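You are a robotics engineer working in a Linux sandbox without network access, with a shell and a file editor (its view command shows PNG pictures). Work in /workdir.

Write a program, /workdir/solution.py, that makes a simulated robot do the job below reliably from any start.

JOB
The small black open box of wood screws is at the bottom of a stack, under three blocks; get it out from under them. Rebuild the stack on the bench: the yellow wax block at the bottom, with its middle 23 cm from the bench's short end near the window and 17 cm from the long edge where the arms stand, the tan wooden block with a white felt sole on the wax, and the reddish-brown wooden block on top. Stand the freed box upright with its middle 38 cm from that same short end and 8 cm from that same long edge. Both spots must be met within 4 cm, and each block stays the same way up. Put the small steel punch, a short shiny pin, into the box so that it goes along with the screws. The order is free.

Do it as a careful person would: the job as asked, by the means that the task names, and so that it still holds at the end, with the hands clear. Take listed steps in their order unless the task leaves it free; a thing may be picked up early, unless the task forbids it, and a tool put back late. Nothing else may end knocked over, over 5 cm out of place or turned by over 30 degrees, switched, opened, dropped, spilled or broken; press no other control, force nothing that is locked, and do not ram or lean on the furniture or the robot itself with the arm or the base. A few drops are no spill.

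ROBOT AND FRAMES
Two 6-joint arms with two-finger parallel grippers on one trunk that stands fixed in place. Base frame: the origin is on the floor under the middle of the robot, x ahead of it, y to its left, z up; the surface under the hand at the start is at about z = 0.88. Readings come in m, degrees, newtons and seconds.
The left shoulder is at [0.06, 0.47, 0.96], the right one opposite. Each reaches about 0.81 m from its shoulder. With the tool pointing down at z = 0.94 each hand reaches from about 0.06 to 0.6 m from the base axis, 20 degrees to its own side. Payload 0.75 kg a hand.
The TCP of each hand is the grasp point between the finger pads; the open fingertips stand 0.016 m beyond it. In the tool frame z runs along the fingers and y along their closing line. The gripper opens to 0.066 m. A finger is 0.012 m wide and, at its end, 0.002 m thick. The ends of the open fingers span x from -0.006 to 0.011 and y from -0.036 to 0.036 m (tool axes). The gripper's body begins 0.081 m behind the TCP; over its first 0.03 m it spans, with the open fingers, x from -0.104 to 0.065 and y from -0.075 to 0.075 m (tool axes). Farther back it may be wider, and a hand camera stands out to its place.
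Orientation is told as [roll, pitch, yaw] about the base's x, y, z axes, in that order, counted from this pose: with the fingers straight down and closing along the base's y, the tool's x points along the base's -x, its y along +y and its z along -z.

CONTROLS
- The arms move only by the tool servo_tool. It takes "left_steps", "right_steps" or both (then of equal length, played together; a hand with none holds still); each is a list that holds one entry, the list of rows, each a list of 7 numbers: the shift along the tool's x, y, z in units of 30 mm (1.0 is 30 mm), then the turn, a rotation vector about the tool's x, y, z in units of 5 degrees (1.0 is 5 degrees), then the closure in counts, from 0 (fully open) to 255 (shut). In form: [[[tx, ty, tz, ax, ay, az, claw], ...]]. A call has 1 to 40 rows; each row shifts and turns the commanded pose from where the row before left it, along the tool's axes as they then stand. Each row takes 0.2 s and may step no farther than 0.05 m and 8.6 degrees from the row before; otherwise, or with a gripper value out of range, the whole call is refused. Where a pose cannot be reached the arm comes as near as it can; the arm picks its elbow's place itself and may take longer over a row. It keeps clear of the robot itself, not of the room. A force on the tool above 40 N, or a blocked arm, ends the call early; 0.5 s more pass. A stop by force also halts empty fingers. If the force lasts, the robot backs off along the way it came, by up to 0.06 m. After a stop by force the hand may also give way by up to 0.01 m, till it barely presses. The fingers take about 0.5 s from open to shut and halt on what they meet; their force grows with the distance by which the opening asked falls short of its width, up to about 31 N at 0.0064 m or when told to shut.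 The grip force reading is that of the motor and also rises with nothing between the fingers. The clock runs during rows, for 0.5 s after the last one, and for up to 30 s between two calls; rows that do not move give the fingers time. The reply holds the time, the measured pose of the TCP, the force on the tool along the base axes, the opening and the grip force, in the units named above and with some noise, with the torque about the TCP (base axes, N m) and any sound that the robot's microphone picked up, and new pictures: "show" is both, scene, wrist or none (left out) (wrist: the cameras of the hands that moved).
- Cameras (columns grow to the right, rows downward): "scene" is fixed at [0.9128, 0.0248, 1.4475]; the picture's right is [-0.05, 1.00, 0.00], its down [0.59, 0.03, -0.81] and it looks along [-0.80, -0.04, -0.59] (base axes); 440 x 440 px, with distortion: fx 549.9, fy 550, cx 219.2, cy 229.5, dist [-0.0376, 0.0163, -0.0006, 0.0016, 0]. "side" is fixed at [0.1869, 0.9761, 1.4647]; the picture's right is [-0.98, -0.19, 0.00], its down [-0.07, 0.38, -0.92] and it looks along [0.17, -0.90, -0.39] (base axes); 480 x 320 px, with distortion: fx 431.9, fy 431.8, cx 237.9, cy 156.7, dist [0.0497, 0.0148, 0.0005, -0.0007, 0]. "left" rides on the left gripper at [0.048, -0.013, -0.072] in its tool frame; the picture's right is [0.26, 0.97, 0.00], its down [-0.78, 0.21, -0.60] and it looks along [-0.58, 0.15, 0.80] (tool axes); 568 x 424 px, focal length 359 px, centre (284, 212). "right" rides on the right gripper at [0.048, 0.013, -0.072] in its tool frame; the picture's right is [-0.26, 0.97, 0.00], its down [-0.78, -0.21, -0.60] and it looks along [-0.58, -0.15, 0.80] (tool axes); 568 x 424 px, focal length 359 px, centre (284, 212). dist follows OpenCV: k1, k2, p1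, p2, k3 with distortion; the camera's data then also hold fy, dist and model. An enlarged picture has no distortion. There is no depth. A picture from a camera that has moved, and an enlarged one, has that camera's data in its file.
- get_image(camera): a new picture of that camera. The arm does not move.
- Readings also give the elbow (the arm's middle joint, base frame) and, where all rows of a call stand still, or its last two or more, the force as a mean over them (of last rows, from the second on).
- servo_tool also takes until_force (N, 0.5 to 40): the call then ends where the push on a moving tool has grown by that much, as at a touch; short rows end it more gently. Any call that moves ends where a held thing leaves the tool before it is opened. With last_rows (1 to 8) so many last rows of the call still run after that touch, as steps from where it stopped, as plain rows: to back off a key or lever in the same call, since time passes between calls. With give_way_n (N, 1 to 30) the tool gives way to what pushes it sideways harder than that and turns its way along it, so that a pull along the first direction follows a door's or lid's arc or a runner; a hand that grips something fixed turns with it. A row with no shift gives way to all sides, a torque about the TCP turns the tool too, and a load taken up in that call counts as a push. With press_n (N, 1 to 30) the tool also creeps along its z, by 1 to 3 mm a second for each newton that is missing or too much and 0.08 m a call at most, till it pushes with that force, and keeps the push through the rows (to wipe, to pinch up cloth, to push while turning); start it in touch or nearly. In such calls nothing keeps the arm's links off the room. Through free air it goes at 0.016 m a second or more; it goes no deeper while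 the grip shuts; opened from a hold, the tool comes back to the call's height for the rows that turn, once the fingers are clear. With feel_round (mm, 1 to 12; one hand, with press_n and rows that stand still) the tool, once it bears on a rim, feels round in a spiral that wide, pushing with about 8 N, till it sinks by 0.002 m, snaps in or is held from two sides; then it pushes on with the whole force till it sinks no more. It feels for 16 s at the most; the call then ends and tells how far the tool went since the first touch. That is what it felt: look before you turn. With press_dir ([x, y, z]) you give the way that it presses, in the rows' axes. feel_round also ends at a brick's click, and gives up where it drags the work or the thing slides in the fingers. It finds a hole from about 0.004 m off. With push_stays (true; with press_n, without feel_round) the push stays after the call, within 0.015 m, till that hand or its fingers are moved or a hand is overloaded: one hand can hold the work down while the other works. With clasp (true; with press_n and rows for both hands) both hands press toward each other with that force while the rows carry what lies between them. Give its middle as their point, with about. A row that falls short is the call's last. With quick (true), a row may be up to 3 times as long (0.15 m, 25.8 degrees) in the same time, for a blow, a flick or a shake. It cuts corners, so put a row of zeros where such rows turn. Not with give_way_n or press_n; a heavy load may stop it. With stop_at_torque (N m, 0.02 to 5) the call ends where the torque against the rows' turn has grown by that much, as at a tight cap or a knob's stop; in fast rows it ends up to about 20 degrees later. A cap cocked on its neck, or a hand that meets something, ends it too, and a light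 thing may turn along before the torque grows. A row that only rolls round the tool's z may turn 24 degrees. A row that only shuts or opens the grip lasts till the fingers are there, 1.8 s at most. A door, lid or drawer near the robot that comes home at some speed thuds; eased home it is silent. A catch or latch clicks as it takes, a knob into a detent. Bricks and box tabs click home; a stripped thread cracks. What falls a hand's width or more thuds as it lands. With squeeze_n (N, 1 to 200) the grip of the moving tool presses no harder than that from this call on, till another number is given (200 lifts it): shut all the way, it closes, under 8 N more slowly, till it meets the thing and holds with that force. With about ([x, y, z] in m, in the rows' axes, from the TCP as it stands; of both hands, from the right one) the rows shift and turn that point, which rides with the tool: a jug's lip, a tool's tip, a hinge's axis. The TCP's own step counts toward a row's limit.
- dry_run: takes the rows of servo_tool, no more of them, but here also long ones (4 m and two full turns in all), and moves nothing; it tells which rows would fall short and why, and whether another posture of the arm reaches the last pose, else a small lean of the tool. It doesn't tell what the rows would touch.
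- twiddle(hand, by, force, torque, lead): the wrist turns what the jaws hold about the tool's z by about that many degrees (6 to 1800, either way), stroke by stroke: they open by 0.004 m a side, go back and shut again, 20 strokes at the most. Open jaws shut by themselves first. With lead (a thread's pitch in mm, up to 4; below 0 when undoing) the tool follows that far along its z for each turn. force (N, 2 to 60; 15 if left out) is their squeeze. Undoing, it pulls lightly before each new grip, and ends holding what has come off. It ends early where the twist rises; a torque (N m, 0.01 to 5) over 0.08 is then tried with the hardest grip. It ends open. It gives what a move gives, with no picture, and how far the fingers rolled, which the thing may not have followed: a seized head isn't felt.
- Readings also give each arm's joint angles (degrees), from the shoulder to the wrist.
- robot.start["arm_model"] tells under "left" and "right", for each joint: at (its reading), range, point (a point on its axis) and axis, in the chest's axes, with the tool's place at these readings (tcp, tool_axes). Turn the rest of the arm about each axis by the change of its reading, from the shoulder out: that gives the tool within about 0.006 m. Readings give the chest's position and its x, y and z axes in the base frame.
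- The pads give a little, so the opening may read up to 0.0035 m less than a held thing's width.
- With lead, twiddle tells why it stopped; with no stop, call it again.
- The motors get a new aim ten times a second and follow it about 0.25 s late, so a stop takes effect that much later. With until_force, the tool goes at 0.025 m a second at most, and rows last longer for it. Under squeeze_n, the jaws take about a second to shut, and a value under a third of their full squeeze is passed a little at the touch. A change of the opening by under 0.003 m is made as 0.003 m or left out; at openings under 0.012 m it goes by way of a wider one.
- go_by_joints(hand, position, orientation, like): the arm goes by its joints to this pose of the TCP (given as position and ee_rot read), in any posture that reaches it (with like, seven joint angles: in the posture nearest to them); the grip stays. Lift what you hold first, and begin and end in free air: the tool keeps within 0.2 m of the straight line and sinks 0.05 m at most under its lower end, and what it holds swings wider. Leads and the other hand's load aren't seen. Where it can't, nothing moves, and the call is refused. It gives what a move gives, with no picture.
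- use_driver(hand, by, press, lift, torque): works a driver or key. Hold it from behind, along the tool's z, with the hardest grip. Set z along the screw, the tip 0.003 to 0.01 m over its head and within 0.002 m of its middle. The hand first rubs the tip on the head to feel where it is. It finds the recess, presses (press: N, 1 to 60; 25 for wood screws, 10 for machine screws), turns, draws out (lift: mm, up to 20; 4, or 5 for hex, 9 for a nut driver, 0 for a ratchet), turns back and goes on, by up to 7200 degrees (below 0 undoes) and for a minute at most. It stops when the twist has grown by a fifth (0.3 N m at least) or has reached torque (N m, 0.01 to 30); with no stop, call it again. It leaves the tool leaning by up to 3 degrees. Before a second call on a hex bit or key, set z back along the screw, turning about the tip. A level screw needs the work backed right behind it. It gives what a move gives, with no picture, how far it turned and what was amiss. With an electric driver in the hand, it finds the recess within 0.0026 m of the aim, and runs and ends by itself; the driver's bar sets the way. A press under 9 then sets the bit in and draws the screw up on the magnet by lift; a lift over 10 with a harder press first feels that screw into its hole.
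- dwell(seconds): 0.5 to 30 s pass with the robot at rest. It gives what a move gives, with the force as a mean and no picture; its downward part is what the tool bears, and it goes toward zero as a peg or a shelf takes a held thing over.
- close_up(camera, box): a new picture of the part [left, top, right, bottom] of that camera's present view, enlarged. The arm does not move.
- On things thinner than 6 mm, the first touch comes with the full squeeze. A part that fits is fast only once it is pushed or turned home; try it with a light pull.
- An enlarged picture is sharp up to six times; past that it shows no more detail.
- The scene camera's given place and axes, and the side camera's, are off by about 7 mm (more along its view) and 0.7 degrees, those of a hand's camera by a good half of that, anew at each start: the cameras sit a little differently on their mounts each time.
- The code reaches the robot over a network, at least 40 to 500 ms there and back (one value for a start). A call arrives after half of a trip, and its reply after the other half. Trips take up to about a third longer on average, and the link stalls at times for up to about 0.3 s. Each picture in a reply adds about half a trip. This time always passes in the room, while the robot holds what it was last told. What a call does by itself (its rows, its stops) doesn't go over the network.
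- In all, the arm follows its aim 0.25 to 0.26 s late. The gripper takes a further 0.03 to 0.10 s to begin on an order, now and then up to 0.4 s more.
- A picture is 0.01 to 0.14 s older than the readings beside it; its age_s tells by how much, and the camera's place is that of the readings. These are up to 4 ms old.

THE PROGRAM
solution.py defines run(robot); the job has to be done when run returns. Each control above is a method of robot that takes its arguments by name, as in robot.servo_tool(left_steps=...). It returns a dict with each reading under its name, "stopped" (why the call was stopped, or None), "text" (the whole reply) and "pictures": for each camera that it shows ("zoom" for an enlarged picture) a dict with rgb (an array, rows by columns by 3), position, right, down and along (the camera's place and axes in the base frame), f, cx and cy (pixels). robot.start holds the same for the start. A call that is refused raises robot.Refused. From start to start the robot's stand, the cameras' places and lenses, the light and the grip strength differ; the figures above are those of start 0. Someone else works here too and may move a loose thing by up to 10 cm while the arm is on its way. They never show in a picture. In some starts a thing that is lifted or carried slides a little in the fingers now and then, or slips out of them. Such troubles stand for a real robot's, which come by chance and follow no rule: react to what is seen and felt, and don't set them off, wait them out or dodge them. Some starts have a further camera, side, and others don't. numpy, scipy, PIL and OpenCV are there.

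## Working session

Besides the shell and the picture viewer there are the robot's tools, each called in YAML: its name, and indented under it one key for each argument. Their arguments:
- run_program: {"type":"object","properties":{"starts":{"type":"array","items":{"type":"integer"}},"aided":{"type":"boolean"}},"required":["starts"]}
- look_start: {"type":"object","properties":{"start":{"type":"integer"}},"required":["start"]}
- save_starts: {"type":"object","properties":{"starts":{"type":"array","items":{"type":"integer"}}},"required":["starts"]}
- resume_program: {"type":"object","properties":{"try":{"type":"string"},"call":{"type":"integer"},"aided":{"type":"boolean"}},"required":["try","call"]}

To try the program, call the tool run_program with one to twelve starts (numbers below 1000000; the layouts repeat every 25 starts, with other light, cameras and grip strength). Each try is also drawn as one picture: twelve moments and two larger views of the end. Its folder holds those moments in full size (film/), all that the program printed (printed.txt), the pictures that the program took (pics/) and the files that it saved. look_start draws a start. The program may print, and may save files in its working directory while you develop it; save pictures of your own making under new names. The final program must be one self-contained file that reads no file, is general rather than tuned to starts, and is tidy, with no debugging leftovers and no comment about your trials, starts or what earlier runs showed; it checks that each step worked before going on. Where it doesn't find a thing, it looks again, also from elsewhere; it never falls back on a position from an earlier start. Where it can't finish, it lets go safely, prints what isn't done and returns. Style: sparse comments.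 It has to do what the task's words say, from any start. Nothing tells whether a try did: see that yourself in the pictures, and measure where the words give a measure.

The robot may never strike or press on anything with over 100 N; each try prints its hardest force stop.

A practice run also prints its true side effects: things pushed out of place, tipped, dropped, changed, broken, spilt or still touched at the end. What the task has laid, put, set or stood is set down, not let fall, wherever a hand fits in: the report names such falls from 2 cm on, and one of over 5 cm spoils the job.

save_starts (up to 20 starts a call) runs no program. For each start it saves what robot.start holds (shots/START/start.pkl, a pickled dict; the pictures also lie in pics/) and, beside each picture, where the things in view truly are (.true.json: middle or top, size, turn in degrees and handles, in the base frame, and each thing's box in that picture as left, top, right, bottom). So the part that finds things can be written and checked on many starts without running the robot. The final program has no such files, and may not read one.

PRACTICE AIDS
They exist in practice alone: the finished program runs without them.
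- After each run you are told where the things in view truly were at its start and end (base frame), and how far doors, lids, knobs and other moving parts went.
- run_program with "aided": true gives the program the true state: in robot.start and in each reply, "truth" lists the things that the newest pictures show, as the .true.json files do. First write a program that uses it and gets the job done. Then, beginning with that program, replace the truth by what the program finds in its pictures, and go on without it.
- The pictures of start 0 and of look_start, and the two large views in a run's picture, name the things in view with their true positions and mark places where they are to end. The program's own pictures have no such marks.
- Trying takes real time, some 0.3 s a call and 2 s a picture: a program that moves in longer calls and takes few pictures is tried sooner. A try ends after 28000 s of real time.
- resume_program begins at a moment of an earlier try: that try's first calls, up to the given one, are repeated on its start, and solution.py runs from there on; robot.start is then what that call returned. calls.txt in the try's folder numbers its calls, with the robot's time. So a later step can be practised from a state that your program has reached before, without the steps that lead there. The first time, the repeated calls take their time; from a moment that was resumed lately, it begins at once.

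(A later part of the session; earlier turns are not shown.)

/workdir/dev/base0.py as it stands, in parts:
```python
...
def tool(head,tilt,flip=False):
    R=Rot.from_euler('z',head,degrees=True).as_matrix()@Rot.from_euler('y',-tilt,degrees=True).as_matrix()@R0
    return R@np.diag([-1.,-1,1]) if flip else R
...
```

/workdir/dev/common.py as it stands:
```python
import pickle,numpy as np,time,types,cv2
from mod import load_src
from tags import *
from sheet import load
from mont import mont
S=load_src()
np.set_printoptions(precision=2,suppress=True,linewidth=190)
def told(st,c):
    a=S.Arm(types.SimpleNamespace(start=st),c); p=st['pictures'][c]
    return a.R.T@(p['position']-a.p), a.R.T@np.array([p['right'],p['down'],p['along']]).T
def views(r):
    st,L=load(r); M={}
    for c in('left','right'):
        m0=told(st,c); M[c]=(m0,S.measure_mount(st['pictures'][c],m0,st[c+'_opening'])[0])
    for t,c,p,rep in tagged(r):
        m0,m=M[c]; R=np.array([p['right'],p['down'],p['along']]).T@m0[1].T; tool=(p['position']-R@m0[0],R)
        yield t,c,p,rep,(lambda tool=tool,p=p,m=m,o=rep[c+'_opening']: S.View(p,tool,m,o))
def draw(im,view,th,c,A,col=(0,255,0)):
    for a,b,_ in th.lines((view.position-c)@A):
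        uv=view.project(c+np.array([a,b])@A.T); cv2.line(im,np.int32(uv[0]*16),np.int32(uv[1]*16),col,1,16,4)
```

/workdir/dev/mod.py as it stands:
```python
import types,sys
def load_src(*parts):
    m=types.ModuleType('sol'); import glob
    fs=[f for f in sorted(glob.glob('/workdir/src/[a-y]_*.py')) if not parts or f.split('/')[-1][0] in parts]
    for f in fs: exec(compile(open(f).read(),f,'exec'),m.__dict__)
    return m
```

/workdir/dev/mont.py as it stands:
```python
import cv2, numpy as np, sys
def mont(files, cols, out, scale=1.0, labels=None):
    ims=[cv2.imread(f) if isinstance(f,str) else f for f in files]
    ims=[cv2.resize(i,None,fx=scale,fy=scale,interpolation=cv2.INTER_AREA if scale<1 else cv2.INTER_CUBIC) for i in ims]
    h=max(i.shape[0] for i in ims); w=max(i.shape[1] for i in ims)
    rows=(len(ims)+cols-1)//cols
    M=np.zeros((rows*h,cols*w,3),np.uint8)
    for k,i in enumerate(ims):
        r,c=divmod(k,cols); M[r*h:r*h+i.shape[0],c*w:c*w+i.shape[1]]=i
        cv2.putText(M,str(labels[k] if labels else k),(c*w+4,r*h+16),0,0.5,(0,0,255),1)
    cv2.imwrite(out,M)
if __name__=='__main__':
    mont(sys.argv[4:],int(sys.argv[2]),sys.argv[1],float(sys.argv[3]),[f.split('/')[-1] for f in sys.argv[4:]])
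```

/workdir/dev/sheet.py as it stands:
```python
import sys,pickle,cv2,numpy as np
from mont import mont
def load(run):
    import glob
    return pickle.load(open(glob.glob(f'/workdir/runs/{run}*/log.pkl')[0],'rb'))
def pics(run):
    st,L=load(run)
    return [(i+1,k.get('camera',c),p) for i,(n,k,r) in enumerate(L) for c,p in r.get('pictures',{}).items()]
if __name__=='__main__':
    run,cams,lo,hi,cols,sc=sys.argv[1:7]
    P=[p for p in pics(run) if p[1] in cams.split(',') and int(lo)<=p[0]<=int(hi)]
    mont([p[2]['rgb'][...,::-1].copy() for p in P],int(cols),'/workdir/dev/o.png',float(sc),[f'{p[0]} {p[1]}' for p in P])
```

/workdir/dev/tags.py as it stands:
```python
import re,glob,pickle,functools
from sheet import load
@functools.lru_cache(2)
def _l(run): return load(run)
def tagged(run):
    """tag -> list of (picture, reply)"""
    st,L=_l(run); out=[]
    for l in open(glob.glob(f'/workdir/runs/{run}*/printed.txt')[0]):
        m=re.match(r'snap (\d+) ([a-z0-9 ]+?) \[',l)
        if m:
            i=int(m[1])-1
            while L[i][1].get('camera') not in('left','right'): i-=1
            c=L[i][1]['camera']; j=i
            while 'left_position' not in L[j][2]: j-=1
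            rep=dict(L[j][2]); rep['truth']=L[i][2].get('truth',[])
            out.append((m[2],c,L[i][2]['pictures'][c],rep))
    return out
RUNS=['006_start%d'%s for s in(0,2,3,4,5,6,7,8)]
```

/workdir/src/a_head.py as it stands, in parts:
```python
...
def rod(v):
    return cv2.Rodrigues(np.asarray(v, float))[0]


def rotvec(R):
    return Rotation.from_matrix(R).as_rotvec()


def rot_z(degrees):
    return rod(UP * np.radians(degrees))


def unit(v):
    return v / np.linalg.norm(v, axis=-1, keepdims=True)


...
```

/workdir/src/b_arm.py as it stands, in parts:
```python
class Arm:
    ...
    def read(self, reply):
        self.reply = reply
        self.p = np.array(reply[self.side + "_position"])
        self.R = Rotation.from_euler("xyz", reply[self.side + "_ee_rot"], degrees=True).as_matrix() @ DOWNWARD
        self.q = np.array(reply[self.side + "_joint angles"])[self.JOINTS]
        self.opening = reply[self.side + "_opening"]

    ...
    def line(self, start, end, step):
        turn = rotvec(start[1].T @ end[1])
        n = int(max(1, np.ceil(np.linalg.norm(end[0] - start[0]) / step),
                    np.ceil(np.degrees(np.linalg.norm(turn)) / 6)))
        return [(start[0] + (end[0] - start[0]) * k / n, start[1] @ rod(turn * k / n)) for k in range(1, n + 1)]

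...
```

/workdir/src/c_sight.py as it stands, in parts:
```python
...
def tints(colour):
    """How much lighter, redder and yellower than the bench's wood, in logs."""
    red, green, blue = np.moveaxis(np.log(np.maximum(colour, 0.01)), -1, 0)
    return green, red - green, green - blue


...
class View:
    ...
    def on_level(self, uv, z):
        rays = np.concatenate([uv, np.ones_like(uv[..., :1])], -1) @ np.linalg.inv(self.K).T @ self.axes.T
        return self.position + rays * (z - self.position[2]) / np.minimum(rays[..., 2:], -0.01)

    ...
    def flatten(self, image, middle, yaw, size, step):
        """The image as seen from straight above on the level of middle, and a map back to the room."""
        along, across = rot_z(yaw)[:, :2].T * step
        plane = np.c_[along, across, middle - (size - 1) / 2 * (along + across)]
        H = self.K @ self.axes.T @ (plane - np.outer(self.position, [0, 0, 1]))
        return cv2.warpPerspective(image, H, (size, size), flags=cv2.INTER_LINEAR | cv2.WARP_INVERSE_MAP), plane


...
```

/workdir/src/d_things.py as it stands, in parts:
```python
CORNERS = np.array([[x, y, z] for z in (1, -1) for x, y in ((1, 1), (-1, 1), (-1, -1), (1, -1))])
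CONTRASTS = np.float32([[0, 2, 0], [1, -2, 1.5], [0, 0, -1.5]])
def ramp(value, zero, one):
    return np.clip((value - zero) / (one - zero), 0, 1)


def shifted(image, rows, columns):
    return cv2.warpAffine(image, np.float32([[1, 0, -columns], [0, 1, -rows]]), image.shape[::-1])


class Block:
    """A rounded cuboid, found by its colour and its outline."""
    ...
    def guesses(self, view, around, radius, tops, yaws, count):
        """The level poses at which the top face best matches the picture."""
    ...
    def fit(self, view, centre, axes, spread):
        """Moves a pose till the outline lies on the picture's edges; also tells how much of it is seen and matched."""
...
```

View /workdir/dev/o.png

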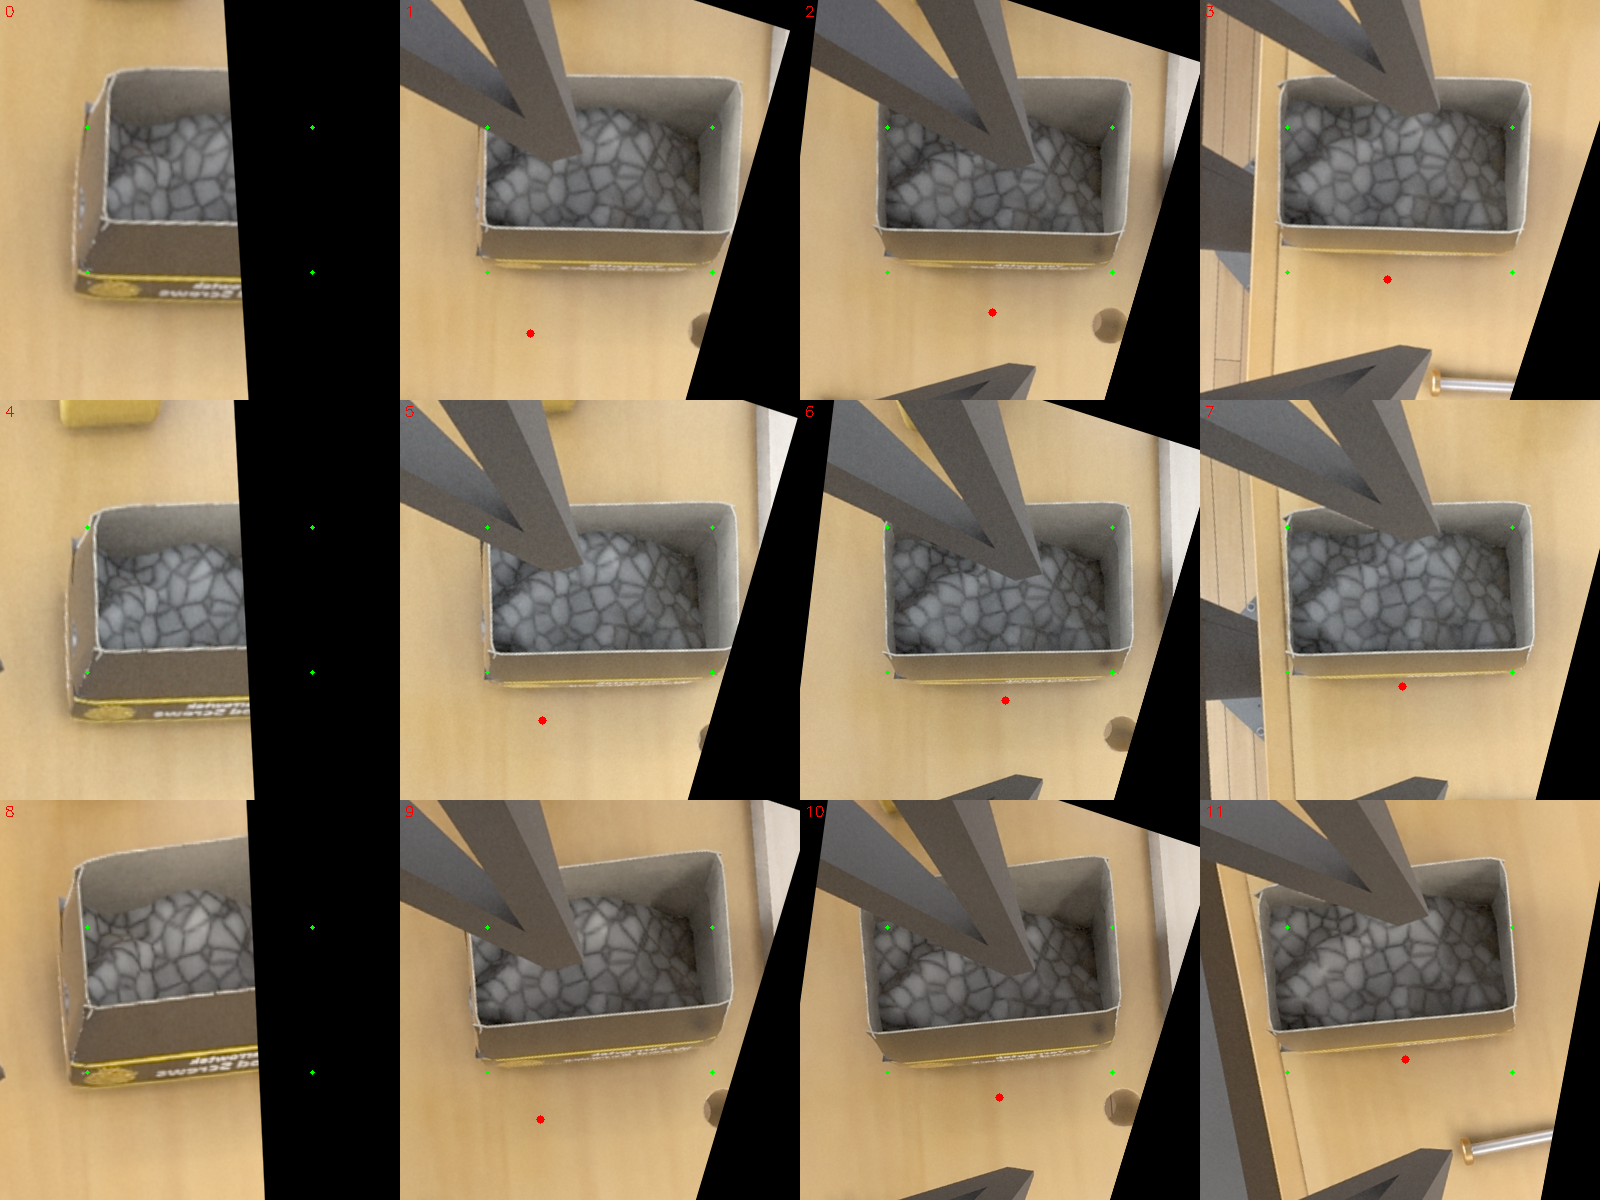

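```bash
cd /workdir/dev && python - <<'E'
from common import *
for r in RUNS:
    o=[]
    for t,c,p,rep,mk in views(r):
        v=mk(); d=(v.tool[0]-rep[c+'_position'])*1000
        o.append(np.linalg.norm(d))
        if np.linalg.norm(d)>3 or (r[-1]=='3' and 'beeswax' in t): print('   ',r[-1],t,d,p['age_s'])
    print(r,np.percentile(o,[10,50,90,100]))
E
```

```text
    0 boxview [-1.42 -2.61 -0.68] 0.075
006_start0 [0.43 0.72 2.77 3.05]
    2 boxlift [0.   3.13 0.16] 0.025
    2 boxover [-0.08  3.05  0.45] 0.035
006_start2 [0.6  0.88 2.94 3.14]
    3 beeswax block view [-0.17  0.29 -0.18] 0.042
    3 beeswax block pre [-0.29  0.42 -0.17] 0.021
    3 beeswax block lifted [-0.22  0.01 -0.04] 0.018
    3 beeswax block over [-0.14  0.1  -0.25] 0.016
    3 beeswax block left [-0.26  0.04  0.  ] 0.045
006_start3 [0.27 0.48 2.06 2.22]
006_start4 [0.3  0.72 2.59 2.89]
006_start5 [0.28 0.71 2.24 2.4 ]
006_start6 [0.38 0.8  2.12 2.38]
006_start7 [0.47 0.82 2.43 2.61]
006_start8 [0.24 0.61 2.36 2.62]
```

```bash
cd /workdir/dev && python - <<'E'
from common import *
from scipy.spatial.transform import Rotation as Rot
for r in RUNS[:3:2]:
    st,L=load(r)
    for t,c,p,rep,mk in views(r):
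        R=Rot.from_euler('xyz',rep[c+'_ee_rot'],degrees=True).as_matrix()@S.DOWNWARD
        m0=told(st,c); A=np.array([p['right'],p['down'],p['along']]).T
        if c=='left' or t in('high','survey'): print(r[-1],t.ljust(10),(R.T@(p['position']-rep[c+'_position'])-m0[0])*1000,np.degrees(S.rotvec(R.T@A@m0[1].T)),rep[c+'_opening'],m0[0]*1000)
E
```

```text
0 high       [-0.54 -0.21 -0.5 ] [-0.11  0.09  0.29] 0.066 [ 48.2   13.12 -71.73]
0 survey     [-0.06 -0.42 -0.12] [-0.12 -0.06  0.05] 0.066 [ 48.2   13.12 -71.73]
0 lhigh      [-0.64  2.2   0.2 ] [-0.12 -0.    0.03] 0.066 [ 49.16 -13.69 -73.33]
0 fingers    [-0.89  2.23  0.34] [-0.1  -0.03 -0.04] 0.066 [ 49.16 -13.69 -73.33]
0 fingers    [-0.98  2.24  0.27] [-0.08  0.01 -0.05] 0.05 [ 49.16 -13.69 -73.33]
0 fingers    [-0.88  1.98  0.33] [-0.09 -0.   -0.05] 0.0299 [ 49.16 -13.69 -73.33]
0 boxview    [-1.5   2.39 -0.13] [-0.16 -0.04 -0.04] 0.066 [ 49.16 -13.69 -73.33]
0 boxpre     [-1.04  1.95 -0.19] [-0.18  0.01 -0.02] 0.066 [ 49.16 -13.69 -73.33]
0 boxclosed  [-1.22  1.69 -0.2 ] [-0.13 -0.04 -0.07] 0.0027 [ 49.16 -13.69 -73.33]
0 boxlift    [-1.3   2.11 -0.56] [-0.09 -0.03 -0.07] 0.0027 [ 49.16 -13.69 -73.33]
0 boxover    [-1.35  1.91 -0.08] [-0.16 -0.05 -0.01] 0.0027 [ 49.16 -13.69 -73.33]
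0 boxleft    [-1.25  1.94 -0.26] [-0.19 -0.04 -0.02] 0.066 [ 49.16 -13.69 -73.33]
0 punchview  [-1.49  2.04 -0.2 ] [-0.17 -0.08 -0.01] 0.066 [ 49.16 -13.69 -73.33]
0 punchpre   [-1.81  1.85  0.89] [-0.09 -0.04 -0.02] 0.066 [ 49.16 -13.69 -73.33]
0 punchlift  [-1.46  2.15 -0.15] [-0.1  -0.04 -0.03] 0.0048 [ 49.16 -13.69 -73.33]
0 punchleft  [-1.72  1.98 -0.32] [-0.11 -0.09  0.03] 0.0122 [ 49.16 -13.69 -73.33]
3 high       [-0.41  0.31  0.4 ] [0.19 0.12 0.11] 0.066 [ 48.15  12.7  -72.21]
3 survey     [-0.03  0.19  0.5 ] [ 0.14  0.01 -0.  ] 0.066 [ 48.15  12.7  -72.21]
3 lhigh      [0.44 2.1  0.27] [ 0.06 -0.21 -0.02] 0.066 [ 48.49 -13.75 -73.19]
3 fingers    [0.06 2.22 0.23] [ 0.02 -0.17  0.04] 0.066 [ 48.49 -13.75 -73.19]
3 fingers    [0.11 1.89 0.24] [ 0.08 -0.2  -0.01] 0.05 [ 48.49 -13.75 -73.19]
3 fingers    [0.12 2.03 0.52] [ 0.04 -0.19  0.02] 0.03 [ 48.49 -13.75 -73.19]
3 boxview    [-0.21  2.    0.42] [ 0.03 -0.13  0.07] 0.066 [ 48.49 -13.75 -73.19]
3 boxpre     [-0.35  2.18  0.36] [ 0.16 -0.18 -0.  ] 0.066 [ 48.49 -13.75 -73.19]
3 boxclosed  [-0.27  1.86  0.2 ] [ 0.05 -0.18  0.07] 0.0052 [ 48.49 -13.75 -73.19]
3 boxlift    [-0.28  1.9  -0.06] [ 0.08 -0.21  0.02] 0.0052 [ 48.49 -13.75 -73.19]
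3 boxover    [-0.11  2.17  0.03] [ 0.11 -0.19 -0.01] 0.005 [ 48.49 -13.75 -73.19]
3 boxleft    [-0.15  2.02  0.05] [ 0.09 -0.12  0.  ] 0.066 [ 48.49 -13.75 -73.19]
3 punchview  [-0.49  2.22 -0.07] [ 0.07 -0.11 -0.  ] 0.066 [ 48.49 -13.75 -73.19]
3 punchpre   [-0.47  1.63  0.1 ] [ 0.07 -0.14  0.03] 0.066 [ 48.49 -13.75 -73.19]
3 punchlift  [-0.23  1.86  0.2 ] [ 0.12 -0.11  0.04] 0.0048 [ 48.49 -13.75 -73.19]
3 punchleft  [-0.12  1.93 -0.02] [ 0.08 -0.16 -0.03] 0.0124 [ 48.49 -13.75 -73.19]
```

```bash
cd /workdir/dev && python - <<'E'
from common import *
B=S.Block('wax',[.07,.048,.024],.003,S.waxy)
ims=[]
for r in RUNS[2:3]:
    st,L=load(r)
    for i in range(12,20): print(i+1,L[i][0],L[i][2].get('time'),L[i][2].get('right_position'),L[i][2].get('right_ee_rot'),L[i][2].get('stopped'),len(L[i][1].get('right_steps',[[]])[0]))
    for t,c,p,rep,mk in views(r):
        if t in('beeswax block view','beeswax block pre'):
            v=mk(); tr=[x for x in rep['truth'] if x['name']=='beeswax block'][0]; C=np.array(tr['centre']); print(tr,v.position)
            G=B.guesses(v,C,0.03,C[2]+.012+np.arange(-.008,.04,.004),tr['yaw']+np.arange(-6,7,3),3)
            f=max([B.fit(v,g[1],g[2],np.array([.005,.005,.005,.06,.06,.06])) for g in G],key=lambda f:f[3]); print(f[0]-C,f[2:],[g[:2] for g in G])
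            im=p['rgb'][...,::-1].copy(); draw(im,v,B,f[0],f[1]); draw(im,v,B,C,S.rot_z(90),(255,0,0)); ims.append(im)
mont(ims,2,'o.png',1)
E
```

```text
13 servo_tool 15.8 [0.4258, -0.0653, 1.0747] [-0.5, 37.4, -90.2] None 12
14 get_image None None None None 0
15 servo_tool 17.1 [0.4254, -0.0654, 1.0347] [-0.9, 37.6, -90.5] None 3
16 servo_tool 18.9 [0.4788, 0.0079, 1.0536] [-0.6, 37.5, -90.5] None 6
17 get_image None None None None 0
18 servo_tool 20.2 [0.4806, 0.0217, 1.0167] [-0.6, 37.5, -90.3] None 3
19 servo_tool 21.3 [0.4797, 0.0211, 1.0295] [0.3, 38.3, -89.7] None 2
20 servo_tool 22.3 [0.479, 0.0195, 1.0225] [-0.9, 37.7, -90.8] None 2
{'name': 'beeswax block', 'centre': [0.48, 0.03, 0.985], 'size': [0.07, 0.048, 0.024], 'yaw': -90.0, 'tilt': 0, 'foot_top_z': [0.973, 0.997]} [ 0.49 -0.    1.14]
[0.01 0.01 0.01] (np.float64(0.9135135135135135), np.float64(0.7861571239411891)) [(np.float32(0.76975393), array([0.49, 0.04, 1.  ])), (np.float32(0.7344262), array([0.49, 0.04, 1.  ])), (np.float32(0.72596645), array([0.49, 0.04, 1.  ]))]
{'name': 'beeswax block', 'centre': [0.48, 0.03, 0.985], 'size': [0.07, 0.048, 0.024], 'yaw': -90.0, 'tilt': 0, 'foot_top_z': [0.973, 0.997]} [0.5  0.01 1.12]
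[-0.    0.01 -0.  ] (np.float64(1.0), np.float64(0.7798109035757481)) [(np.float32(0.8394647), array([0.48, 0.04, 0.98])), (np.float32(0.7755496), array([0.48, 0.04, 0.98])), (np.float32(0.7517012), array([0.48, 0.04, 0.99]))]
```

View /workdir/dev/o.png

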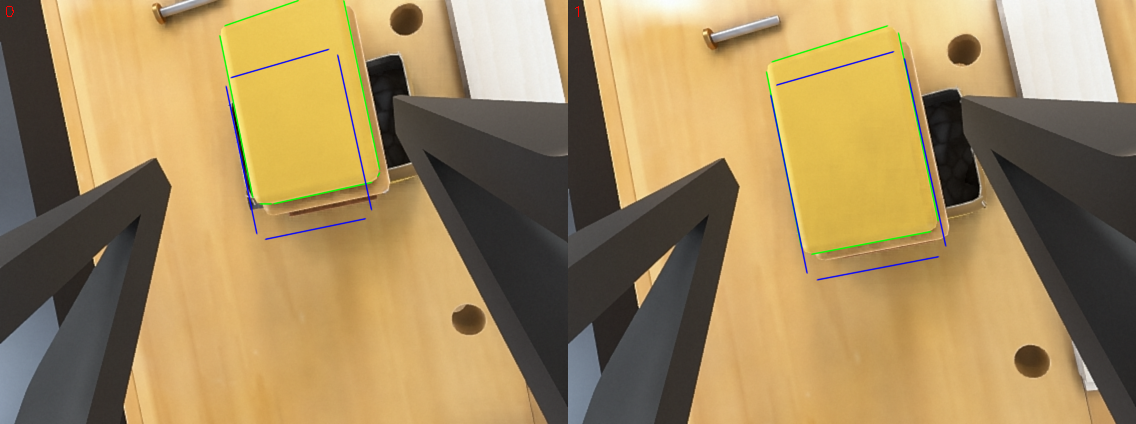

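```bash
cd /workdir && cat >> src/d_things.py <<'E'


def grey(colour):
    light, red, yellow = tints(colour)
    return np.maximum(ramp(yellow, -0.15, -0.3) * ramp(light, 0.0, -0.2), ramp(light, -1.0, -1.4))


class Box(Block):
    """The open box, found by its dark inside and the light line of its rim."""

    def __init__(self, name, size, rim):
        super().__init__(name, size, 0.0, grey, 0.3)
        self.face = np.array(rim)

    def lines(self, eye):
        rim = CORNERS[:4] * np.r_[self.face, self.size[2]] / 2
        for start, end in zip(rim, np.roll(rim, 1, 0)):
            trim = 0.005 * unit(end - start)
            yield start + trim, end - trim, unit((start + end) * [1, 1, 0])

    def response(self, profile):
        light = profile[..., 1:].mean(2)
        rise = np.maximum(np.roll(light, -4, 1) - np.roll(light, 4, 1), 0)
        return rise / 3, 0.1 + 0.9 * np.roll(grey(profile), 14, 1)


class Pin(Block):
    """The punch, found as a short steel-grey stripe with wood all round it."""

    def __init__(self, name, size):
        super().__init__(name, size, 0.0, None)

    def spot(self, view, around, radius, yaws):
        step = 0.001
        size = int((2 * radius + 0.08) / step)
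        red, _, blue = view.colour.transpose(2, 0, 1)
        woodiness = np.clip(2 * red - blue, 0, 1) * ramp(blue / red, 2, 1.3)
        layers = np.dstack([woodiness, ramp(blue, 0.45, 0.75), np.float32(view.free)])
        within = np.hypot(*(np.indices((size, size)) - (size - 1) / 2)) * step < radius
        best = (0.0, None, None)
        for yaw in yaws:
            flat, plane = view.flatten(layers, around, yaw, size, step)
            wood, bright, free = cv2.split(cv2.blur(flat, (15, 3)))
            sides = np.minimum(shifted(wood, 9, 0), shifted(wood, -9, 0))
            stripe = np.maximum(sides - wood, 0) * bright * (cv2.erode(free, np.ones((19, 1))) > 0.9)
            thirds = np.array([shifted(stripe, 0, k) for k in (-15, 0, 15)])
            beyond = np.maximum(shifted(stripe, 0, 33), shifted(stripe, 0, -33))
            score = within * ((thirds.min(0) + thirds.mean(0)) / 2 - 0.7 * beyond)
            row, column = np.unravel_index(score.argmax(), score.shape)
            if score.max() > best[0]:
                best = (score.max(), plane @ [column, row, 1], rot_z(yaw))
        return best
E
cd dev && cat > t_box.py <<'E'
from common import *
import sys
th=S.Box('box',[.112,.072,.052],[.097,.058]); pin=S.Pin('p',[.053,.013,.01])
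ims=[]
for r in RUNS:
    row=[];row2=[]
    for t,c,p,rep,mk in views(r):
        if t in('boxview','boxpre','boxleft'):
            tr=[x for x in rep['truth'] if x['name'].startswith('box')][0]; v=mk(); C=np.array(tr['centre'])
            G=th.guesses(v,C,0.03,C[2]+th.size[2]/2+np.array([-.008,0,.008]),tr['yaw']+np.arange(-8,9,4),3)
            F=[th.fit(v,g[1],g[2],np.array([.005,.005,.005,.06,.06,.06])) for g in G]
            f=max(F,key=lambda f:f[3])
            w=S.rotvec(S.rot_z(tr['yaw'])@f[1].T); dp=C-(v.tool[0]+S.rod(w)@(f[0]-v.tool[0]))
            row.append('%.2f %.2f '%(G[0][0],f[3])+' '.join('%4.1f'%x for x in np.degrees(w))+' |'+' '.join('%4.1f'%x for x in dp*1000))
            if t=='boxpre': im=p['rgb'][...,::-1].copy(); draw(im,v,th,f[0],f[1]); ims.append(im)
        if t in('lhigh','punchview','punchpre','beeswax block view','high','waxing block left','boxleft'):
            tr=[x for x in rep['truth'] if x['name']=='centre punch']; v=mk(); t0=time.time()
            s=pin.spot(v,v.on_level(np.array([284,180.]),0.885),0.16,range(0,180,6))
            row2.append(t[:7]+' %.2f '%s[0]+(str(np.round((s[1]-tr[0]['centre'])[:2]*1000)) if tr and s[0] else '-'))
    print(r[-1],'  ||  '.join(row)); print('     ',' | '.join(row2),round(time.time()-t0,2))
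mont(ims,4,'o.png',0.8)
E
python t_box.py
```

```text
0 0.69 0.65  1.7  2.0 -1.9 | 0.3 16.1 -1.1  ||  0.61 0.67  2.6  1.3 -1.6 | 1.2 15.1 -0.9  ||  0.75 0.69  2.4  1.8 -1.9 | 2.6 15.9  0.0
      high 0.09 [-120. -248.] | beeswax 0.70 [ 8. -4.] | waxing  0.13 [   4. -289.] | lhigh 0.75 [  6. -15.] | boxleft 0.35 [ -7. -15.] | punchvi 0.79 [  7. -10.] | punchpr 0.78 [  3. -10.] 0.22
2 0.71 0.64  6.3 -0.9 -2.8 |-4.4 -6.2  9.9  ||  0.73 0.63  3.4  1.0 -3.0 |-0.5 -2.0  5.2  ||  0.76 0.68  3.1  0.1 -3.2 |-2.0 -3.2  5.4
      high 0.14 [-127. -294.] | beeswax 0.64 [  1. -10.] | waxing  0.46 [   8. -290.] | lhigh 0.73 [2. 1.] | boxleft 0.54 [-9.  5.] | punchvi 0.76 [2. 4.] | punchpr 0.75 [2. 3.] 0.23
3 0.69 0.72 -1.7  3.1  4.8 | 1.0 18.8 -3.3  ||  0.59 0.74 -1.1  2.5  5.2 | 2.3 18.5 -3.0  ||  0.77 0.74 -0.5  2.5  5.7 | 3.1 19.4 -2.0
      high 0.14 [-122. -354.] | beeswax 0.36 [  25. -122.] | waxing  0.08 [   6. -277.] | lhigh 0.74 [12. -9.] | boxleft 0.29 [ -2. -17.] | punchvi 0.77 [ 8. -9.] | punchpr 0.78 [  2. -10.] 0.2
4 0.74 0.71  0.1 -0.2  0.3 |-0.8  8.7  2.0  ||  0.75 0.72  0.9 -1.4  0.6 |-0.9  7.5  1.2  ||  0.79 0.70  0.3 -1.0  0.1 | 0.2  7.8  1.9
      high 0.22 [-123. -175.] | beeswax 0.58 [-10.   2.] | waxing  0.15 [-121. -206.] | lhigh 0.75 [ 0. -7.] | boxleft 0.68 [-0. -7.] | punchvi 0.77 [ 0. -7.] | punchpr 0.76 [-0. -5.] 0.22
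5 0.66 0.71  0.4 -0.2 -2.7 |-5.1  9.3 -1.7  ||  0.71 0.68  2.1 -0.3 -2.7 |-3.1  8.1  0.2  ||  0.79 0.71  1.6  0.1 -3.0 |-3.0  8.3  1.4
      high 0.14 [-125. -303.] | beeswax 0.65 [9. 6.] | waxing  0.27 [   8. -277.] | lhigh 0.74 [ 5. -9.] | boxleft 0.58 [-6. -6.] | punchvi 0.79 [ 5. -4.] | punchpr 0.16 [-169.    9.] 0.21
6 0.70 0.69 -0.9  0.6  1.0 |-5.4  8.9 -1.4  ||  0.70 0.71  0.1 -0.1  1.2 |-4.3  8.0 -0.9  ||  0.75 0.71  0.2 -0.0  1.4 |-5.2  8.1  0.0
      high 0.10 [-132. -369.] | beeswax 0.63 [ 1. -8.] | waxing  0.08 [   2. -295.] | lhigh 0.76 [ 8. -4.] | boxleft 0.28 [-6. -4.] | punchvi 0.81 [ 8. -1.] | punchpr 0.78 [ 5. -3.] 0.21
7 0.74 0.63  5.4 -1.8  0.7 |-0.5  3.8 10.3  ||  0.74 0.61  2.5 -2.3  0.7 |-0.6  5.8  3.3  ||  0.77 0.66  1.4 -2.3  0.8 | 1.5  7.2  5.5
      high 0.06 [-112. -268.] | beeswax 0.62 [-2. -0.] | waxing  0.39 [   1. -291.] | lhigh 0.74 [ -3. -12.] | boxleft 0.83 [-3. -9.] | punchvi 0.77 [-0. -9.] | punchpr 0.75 [ 1. -6.] 0.19
8 0.64 0.73 -0.6  3.7  4.4 | 1.0 19.8 -4.5  ||  0.52 0.74  0.4  3.2  4.7 | 2.5 19.1 -3.8  ||  0.71 0.76  1.6  2.6  5.1 | 2.3 19.4 -1.5
      high 0.10 [-109. -133.] | beeswax 0.61 [ 0. -3.] | waxing  0.12 [-106. -214.] | lhigh 0.73 [ 13. -16.] | boxleft 0.61 [  4. -21.] | punchvi 0.75 [ 10. -13.] | punchpr 0.75 [  4. -13.] 0.2
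```

```bash
cd /workdir && cat >> src/d_things.py <<'E'


def bench_edge(view, near, inward, reach):
    """The innermost straight border of the bench top that faces about the given way, as a point and its inward angle."""
    step, size = 0.002, int(reach / 0.001) + 50
    light, red, yellow = tints(view.colour)
    wood = ramp(light, -0.5, -0.25) * ramp(red, 0.15, 0.08) * ramp(yellow, 0.25, 0.15) * ramp(yellow, -0.45, -0.3)
    offsets = (np.arange(size) - (size - 1) / 2) * step
    lines = []
    for yaw in inward + np.arange(-14, 14.1, 1.0):
        flat, plane = view.flatten(np.dstack([view.colour @ CONTRASTS, wood]), near, yaw, size, step)
        free = cv2.erode(view.flatten(view.free, near, yaw, size, step)[0], np.ones((1, 7)))
        smooth = cv2.blur(flat[..., :3], (1, 9))
        jump = np.minimum(*[np.linalg.norm(np.roll(smooth, k, 1) - np.roll(smooth, -k, 1), axis=2) for k in (1, 3)])
        score = cv2.blur(jump / (jump + 0.1) * free * np.roll(cv2.blur(flat[..., 3], (9, 1)), -6, 1), (1, 35))
        score[:, abs(offsets) > reach] = 0
        lines += [(score[:, k].max(), plane @ [k, score[:, k].argmax(), 1], yaw) for k in range(size)]
    best = max(line[0] for line in lines)
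    if best < 0.45:
        return None
    strong = [line for line in lines if line[0] > max(0.45, 0.62 * best)]
    inner = max(strong, key=lambda line: line[1] @ rot_z(inward)[:, 0])
    across = rot_z(inner[2])[:, 0]
    return max((line for line in strong if abs((line[1] - inner[1]) @ across) < 0.008), key=lambda line: line[0])
E
cd dev && cat > t_edge.py <<'E'
from common import *
for r in RUNS:
    row=[]; st,L=load(r); b=np.array([t for t in st['truth'] if t['name']=='assembly end'][0]['top']); ex,ey=b[0]-.35,b[1]-.64
    for t,c,p,rep,mk in views(r):
        if t in('high','corner','survey','boxleft'):
            v=mk(); near=v.on_level(np.array([284,212.]),0.88); t0=time.time()
            a=S.bench_edge(v,near,0,0.2); e=S.bench_edge(v,near,90,0.2)
            f=lambda a,k,z: '%.2f %4.0f %3.0f'%(a[0],(a[1][k]-z)*1000,a[2]) if a else '-'
            row.append(t+' L '+f(a,0,ex)+' S '+f(e,1,ey))
    print(r[-1],' | '.join(row),round(time.time()-t0,2))
E
python t_edge.py
```

```text
0 high L 0.61   26  -2 S 0.89  -15  89 | corner L 0.58   90   2 S 0.52  113  79 | survey L 0.58  265  -7 S 0.46  423  82 | boxleft L 0.83  153  -1 S 0.53  486  92 0.49
2 high L 0.63   31  -1 S - | corner L 0.58  101   6 S 0.72   -5  93 | survey L 0.75  177   2 S - | boxleft L 0.82  153   0 S 0.57  506  90 0.51
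3 high L 0.61   39   0 S 0.88   -6  88 | corner L 0.60   29   0 S 0.50  109  78 | survey L 0.66  276 -14 S 0.57  362  92 | boxleft L 0.86  150  -1 S 0.51  484  85 0.5
4 high L 0.68   10  -1 S 0.89    2  90 | corner L 0.68   24  -1 S 0.77    6  88 | survey L 0.83  326  -6 S 0.53  426 104 | boxleft L 0.85  148   0 S 0.64  492  86 0.53
5 high L 0.65   35  -1 S - | corner L 0.65   28   0 S 0.47  122  84 | survey L 0.55  276  -9 S 0.54  360  90 | boxleft L 0.83  153   2 S 0.54  495  92 0.59
6 high L 0.75   12   1 S 0.89   -9  91 | corner L 0.61   95  10 S 0.55  115  78 | survey L 0.58  178   3 S - | boxleft L 0.84  156   2 S 0.48  497  87 0.55
7 high L 0.62   25   2 S 0.89   -2  91 | corner L 0.64   28   2 S 0.77   -1  90 | survey L 0.56  266  -5 S 0.58  355  91 | boxleft L 0.83  140  -1 S 0.64  491  86 0.55
8 high L 0.62   24   0 S - | corner L 0.59   25   2 S 0.74   -3  92 | survey L 0.67  268  -6 S 0.46  356  93 | boxleft L 0.85  152   0 S 0.57  481  85 0.52
```

```bash
cd /workdir/dev && cat > t_edge2.py <<'E'
from common import *
ims=[]
for r in [RUNS[i] for i in (0,2,4,5)]:
    for t,c,p,rep,mk in views(r):
        if t in('corner',):
            v=mk(); near=v.on_level(np.array([284,212.]),0.88)
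            step,size=.001,300
            flat,_=v.flatten(v.colour,near,0,size,step); free=v.flatten(v.free,near,0,size,step)[0]
            ims.append(np.uint8(np.clip(flat[...,::-1]*[110,160,200],0,255)*(0.5+0.5*free[...,None])))
            print(r[-1]); print(np.round(flat[180:200,80:150:2].mean(0).T,2)); print(np.round(flat[90:150:2,140:160].mean(1).T,2))
mont(ims,4,'o.png',1.3)
E
python t_edge2.py
```

```text
0
[[0.3  0.29 0.35 0.44 0.43 0.42 0.4  0.4  0.38 0.37 0.35 0.34 0.33 0.31 0.32 0.32 0.32 0.33 0.34 0.35 0.34 0.36 0.35 0.35 0.34 0.32 0.35 1.08 1.05 1.06 1.06 1.05 1.03 1.02 0.81]
 [0.34 0.32 0.43 0.57 0.57 0.55 0.52 0.52 0.49 0.47 0.45 0.43 0.42 0.39 0.4  0.4  0.41 0.42 0.43 0.44 0.43 0.45 0.44 0.44 0.42 0.39 0.4  1.21 1.06 1.06 1.07 1.05 1.03 1.01 0.78]
 [0.47 0.44 0.66 0.93 0.92 0.89 0.84 0.83 0.79 0.76 0.72 0.69 0.67 0.63 0.64 0.64 0.64 0.66 0.68 0.7  0.68 0.72 0.7  0.68 0.66 0.6  0.51 1.34 1.   1.   1.01 1.   0.95 0.94 0.72]]
[[0.72 0.72 0.72 0.73 0.73 0.73 0.73 0.74 0.74 0.75 0.75 0.76 0.77 0.78 0.78 0.88 1.   1.   1.   1.   1.   1.   1.   1.   1.   1.   1.01 1.01 1.01 1.01]
 [0.72 0.72 0.73 0.73 0.73 0.74 0.74 0.75 0.75 0.76 0.76 0.77 0.78 0.79 0.8  0.9  1.01 1.01 1.01 1.01 1.01 1.01 1.02 1.02 1.02 1.02 1.02 1.02 1.03 1.03]
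 [0.79 0.79 0.8  0.8  0.8  0.81 0.81 0.82 0.82 0.83 0.84 0.85 0.86 0.86 0.86 0.92 0.96 0.96 0.97 0.97 0.98 0.99 0.99 0.99 1.   1.   1.   1.   1.02 1.01]]
3
[[0.29 0.27 0.26 0.26 0.27 0.27 0.27 0.27 0.31 0.46 0.44 0.4  0.39 0.36 0.34 0.32 0.31 0.29 0.28 0.28 0.27 0.27 0.27 0.27 0.28 0.28 0.28 0.28 0.3  0.31 0.31 0.81 1.06 1.06 1.06]
 [0.33 0.31 0.3  0.3  0.3  0.3  0.3  0.3  0.38 0.6  0.57 0.53 0.5  0.46 0.44 0.41 0.39 0.37 0.36 0.35 0.34 0.34 0.34 0.34 0.35 0.35 0.35 0.36 0.38 0.38 0.37 0.86 1.06 1.06 1.06]
 [0.47 0.45 0.43 0.44 0.43 0.44 0.44 0.44 0.58 0.98 0.93 0.86 0.81 0.75 0.71 0.66 0.62 0.59 0.57 0.56 0.55 0.55 0.54 0.55 0.55 0.56 0.57 0.57 0.6  0.61 0.57 0.98 1.03 1.02 1.03]]
[[0.7  0.7  0.7  0.7  0.7  0.7  0.7  0.7  0.7  0.7  0.7  0.7  0.7  0.7  0.7  0.72 0.9  0.96 0.96 0.96 0.97 0.97 0.97 0.97 0.97 0.96 0.97 0.97 0.97 0.97]
 [0.7  0.69 0.7  0.7  0.69 0.69 0.69 0.69 0.69 0.69 0.69 0.69 0.69 0.69 0.69 0.71 0.89 0.95 0.95 0.95 0.96 0.96 0.96 0.96 0.96 0.96 0.96 0.96 0.96 0.96]
 [0.78 0.77 0.77 0.77 0.77 0.77 0.77 0.76 0.76 0.76 0.76 0.76 0.76 0.77 0.76 0.76 0.87 0.92 0.93 0.93 0.93 0.93 0.94 0.94 0.94 0.94 0.94 0.94 0.95 0.94]]
5
[[0.32 0.3  0.3  0.3  0.31 0.31 0.32 0.47 0.47 0.46 0.46 0.44 0.44 0.44 0.43 0.42 0.41 0.4  0.39 0.38 0.38 0.38 0.37 0.36 0.36 0.34 0.34 0.34 0.33 0.33 0.87 1.05 1.06 1.06 1.06]
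 [0.35 0.32 0.32 0.32 0.32 0.33 0.35 0.58 0.6  0.6  0.58 0.56 0.56 0.56 0.54 0.53 0.52 0.52 0.49 0.49 0.48 0.48 0.46 0.45 0.45 0.42 0.42 0.41 0.4  0.38 1.01 1.11 1.1  1.11 1.1 ]
 [0.46 0.41 0.41 0.41 0.42 0.42 0.47 0.89 0.93 0.92 0.91 0.88 0.87 0.87 0.85 0.83 0.81 0.8  0.77 0.76 0.75 0.74 0.72 0.7  0.69 0.65 0.64 0.62 0.6  0.54 1.21 1.13 1.08 1.09 1.08]]
[[0.76 0.76 0.76 0.76 0.76 0.77 0.76 0.77 0.77 0.78 0.78 0.79 0.78 0.78 0.79 0.79 0.79 0.91 1.   1.   1.   1.   1.   1.   1.01 1.01 1.01 1.01 1.01 1.01]
 [0.75 0.75 0.75 0.75 0.75 0.76 0.75 0.75 0.76 0.77 0.77 0.78 0.77 0.77 0.77 0.78 0.77 0.89 0.99 1.   1.   1.   1.01 1.01 1.02 1.02 1.02 1.02 1.03 1.03]
 [0.79 0.79 0.79 0.79 0.78 0.79 0.79 0.8  0.8  0.8  0.8  0.81 0.8  0.8  0.81 0.8  0.8  0.88 0.93 0.95 0.95 0.97 0.97 0.98 0.98 0.99 0.99 1.   1.01 1.01]]
6
[[0.33 0.32 0.3  0.42 0.51 0.5  0.5  0.47 0.47 0.45 0.44 0.42 0.41 0.4  0.38 0.39 0.38 0.38 0.38 0.38 0.38 0.37 0.37 0.36 0.34 0.32 0.31 0.31 1.02 1.11 1.12 1.12 1.12 1.1  1.09]
 [0.37 0.34 0.32 0.5  0.65 0.64 0.63 0.59 0.59 0.56 0.54 0.52 0.51 0.5  0.47 0.48 0.47 0.47 0.47 0.47 0.46 0.45 0.45 0.43 0.41 0.38 0.36 0.33 1.08 1.07 1.07 1.08 1.07 1.04 1.03]
 [0.49 0.45 0.42 0.75 1.   0.99 0.97 0.92 0.91 0.87 0.84 0.8  0.78 0.76 0.71 0.72 0.72 0.72 0.71 0.71 0.7  0.67 0.67 0.64 0.6  0.55 0.52 0.44 1.17 0.98 0.97 0.98 0.98 0.93 0.91]]
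[[0.86 0.86 0.86 0.87 0.87 0.87 0.87 0.87 0.88 0.88 0.88 0.88 0.89 0.89 0.9  0.9  0.91 0.91 0.92 0.95 1.06 1.07 1.07 1.07 1.07 1.07 1.07 1.07 1.07 1.07]
 [0.85 0.85 0.85 0.85 0.85 0.85 0.85 0.85 0.86 0.86 0.87 0.87 0.87 0.87 0.88 0.88 0.89 0.9  0.9  0.93 1.01 1.02 1.03 1.03 1.03 1.03 1.03 1.03 1.03 1.03]
 [0.88 0.88 0.89 0.89 0.9  0.89 0.89 0.89 0.9  0.91 0.91 0.92 0.91 0.91 0.92 0.92 0.93 0.93 0.94 0.92 0.93 0.94 0.95 0.95 0.96 0.96 0.96 0.97 0.97 0.97]]
```

View /workdir/dev/o.png

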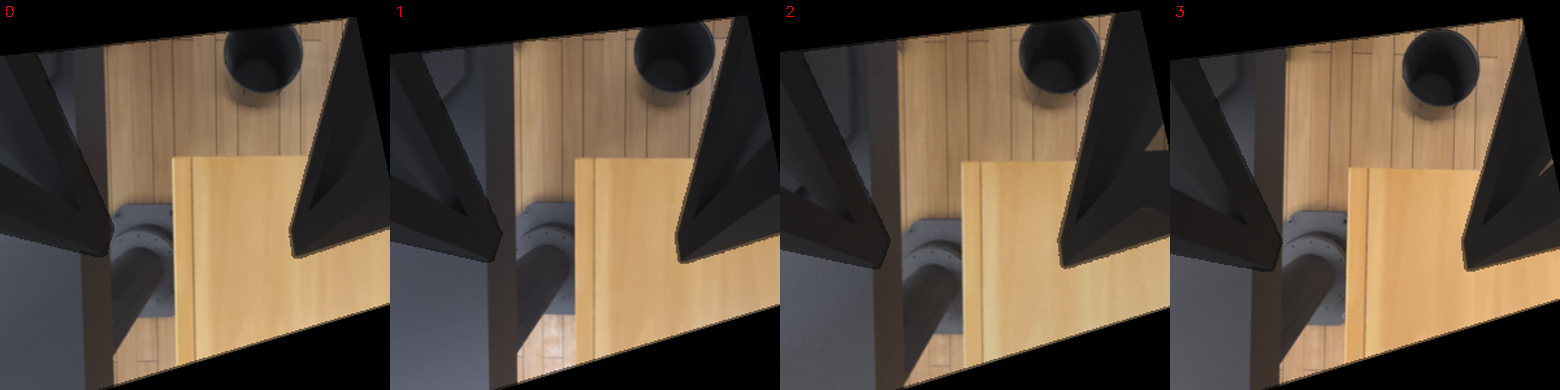

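```bash
cd /workdir && python - <<'E'
s=open('src/d_things.py').read()
s=s[:s.index('def bench_edge')]
s+='''def borders(view, middle, yaw, radius):
    """Seen from above: how well the next 6 cm of each place match the bench's long edge, and its short end."""
    step = 0.0015
    size = int((2 * radius + 0.14) / step)
    light, red, yellow = tints(view.colour)
    wood = ramp(light, -0.6, -0.35) * ramp(red, 0.18, 0.1) * ramp(yellow, -0.5, -0.35)
    flat, plane = view.flatten(np.dstack([view.colour[..., :2].mean(2), wood]), middle, yaw, size, step)
    free = cv2.erode(view.flatten(view.free, middle, yaw, size, step)[0], np.ones((7, 7)))
    maps = []
    for turn in (np.asarray, np.transpose):
        light, wood = (cv2.blur(np.ascontiguousarray(turn(flat[..., k])), (1, 7)) for k in (0, 1))
        jump = np.minimum(*[shifted(light, 0, k) - shifted(light, 0, -k) for k in (1.5, 4)])
        match = np.where(turn(free), ramp(jump, 0.02, 0.09) * (0.9 + 0.1 * jump) * shifted(wood, 0, 6), 0)
        maps.append(turn(shifted(cv2.blur(np.float32(match), (1, 40)), 23, 0)))
    within = np.hypot(*(np.indices((size, size)) - (size - 1) / 2)) * step < radius
    return maps[0] * within, maps[1] * within, plane


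def find_border(view, middle, radius, yaws, corner):
    """The best match for the bench's corner, or for its long edge alone, as (score, point, yaw)."""
    found = []
    for yaw in yaws:
        long_edge, short_end, plane = borders(view, middle, yaw, radius)
        score = np.sqrt(long_edge * short_end) if corner else long_edge
        row, column = np.unravel_index(score.argmax(), score.shape)
        found.append((score.max(), plane @ [column, row, 1], yaw))
    return max(found, key=lambda match: match[0])
'''
open('src/d_things.py','w').write(s)
E
cd dev && cat > t_edge.py <<'E'
from common import *
for r in RUNS:
    row=[]; st,L=load(r); b=np.array([t for t in st['truth'] if t['name']=='assembly end'][0]['top']); ex,ey=b[0]-.35,b[1]-.64
    for t,c,p,rep,mk in views(r):
        if t in('high','corner','survey','boxleft'):
            v=mk(); near=v.on_level(np.array([284,212.]),0.88); t0=time.time()
            a=S.find_border(v,near,0.25,np.arange(-12,13,1.5),True)
            row.append(t+' %.2f %4.0f %4.0f %4.1f'%(a[0],*(a[1][:2]-[ex,ey])*1000,a[2]))
            if t in('survey','boxleft'):
                a=S.find_border(v,np.array([ex,ey+.35,.88]),0.04,np.arange(-6,7,1.5),False); row.append('L %.2f %4.0f %4.1f'%(a[0],(a[1][0]-ex)*1000,a[2]))
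    print(r[-1],' | '.join(row),round(time.time()-t0,2))
E
python t_edge.py
```

```text
0 high 0.93  -11  -11 -1.5 | corner 0.93   -8   -9 -1.5 | survey 0.93  181  367  1.5 | L 0.96  -22 -3.0 | boxleft 0.85    3  406  1.5 | L 0.96   -0 -1.5 0.5
2 high 0.33  -11  291 -9.0 | corner 0.82   -2   -6  1.5 | survey 0.95  180  354  3.0 | L 0.97    0  1.5 | boxleft 0.86    2  413  3.0 | L 0.97    5  1.5 0.46
3 high 0.92   11   -4  0.0 | corner 0.94    2  -10  0.0 | survey 0.94  186  363  1.5 | L 0.97   -9 -1.5 | boxleft 0.72    3  411  0.0 | L 0.96   -3 -4.5 0.43
4 high 0.94  -28    1  0.0 | corner 0.93   -8    7 -1.5 | survey 0.90  175  369  0.0 | L 0.97  -23 -1.5 | boxleft 0.87   -2  409  1.5 | L 0.97   -4  0.0 0.44
5 high 0.64  -30  302 -6.0 | corner 0.92   -1   -9 -1.5 | survey 0.94  184  363  0.0 | L 0.96  -12 -1.5 | boxleft 0.86    3  407  1.5 | L 0.96    3  1.5 0.46
6 high 0.92   -1  -12  1.5 | corner 0.92   -4   -5  0.0 | survey 0.82  182  372  4.5 | L 0.97  -26  1.5 | boxleft 0.79    6  410  1.5 | L 0.96    3 -1.5 0.43
7 high 0.95    1   -4  1.5 | corner 0.94    1   -2  1.5 | survey 0.95  178  359  0.0 | L 0.97   -7  0.0 | boxleft 0.87   -5  407  1.5 | L 0.97   -9 -1.5 0.48
8 high 0.32  -12  302 -9.0 | corner 0.93   -2   -3  0.0 | survey 0.94  177  356  1.5 | L 0.98   -4  0.0 | boxleft 0.92    4  414 -1.5 | L 0.97   -1 -4.5 0.46/workdir/src/d_things.py:223: RuntimeWarning: invalid value encountered in sqrt
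  score = np.sqrt(long_edge * short_end) if corner else long_edge
```

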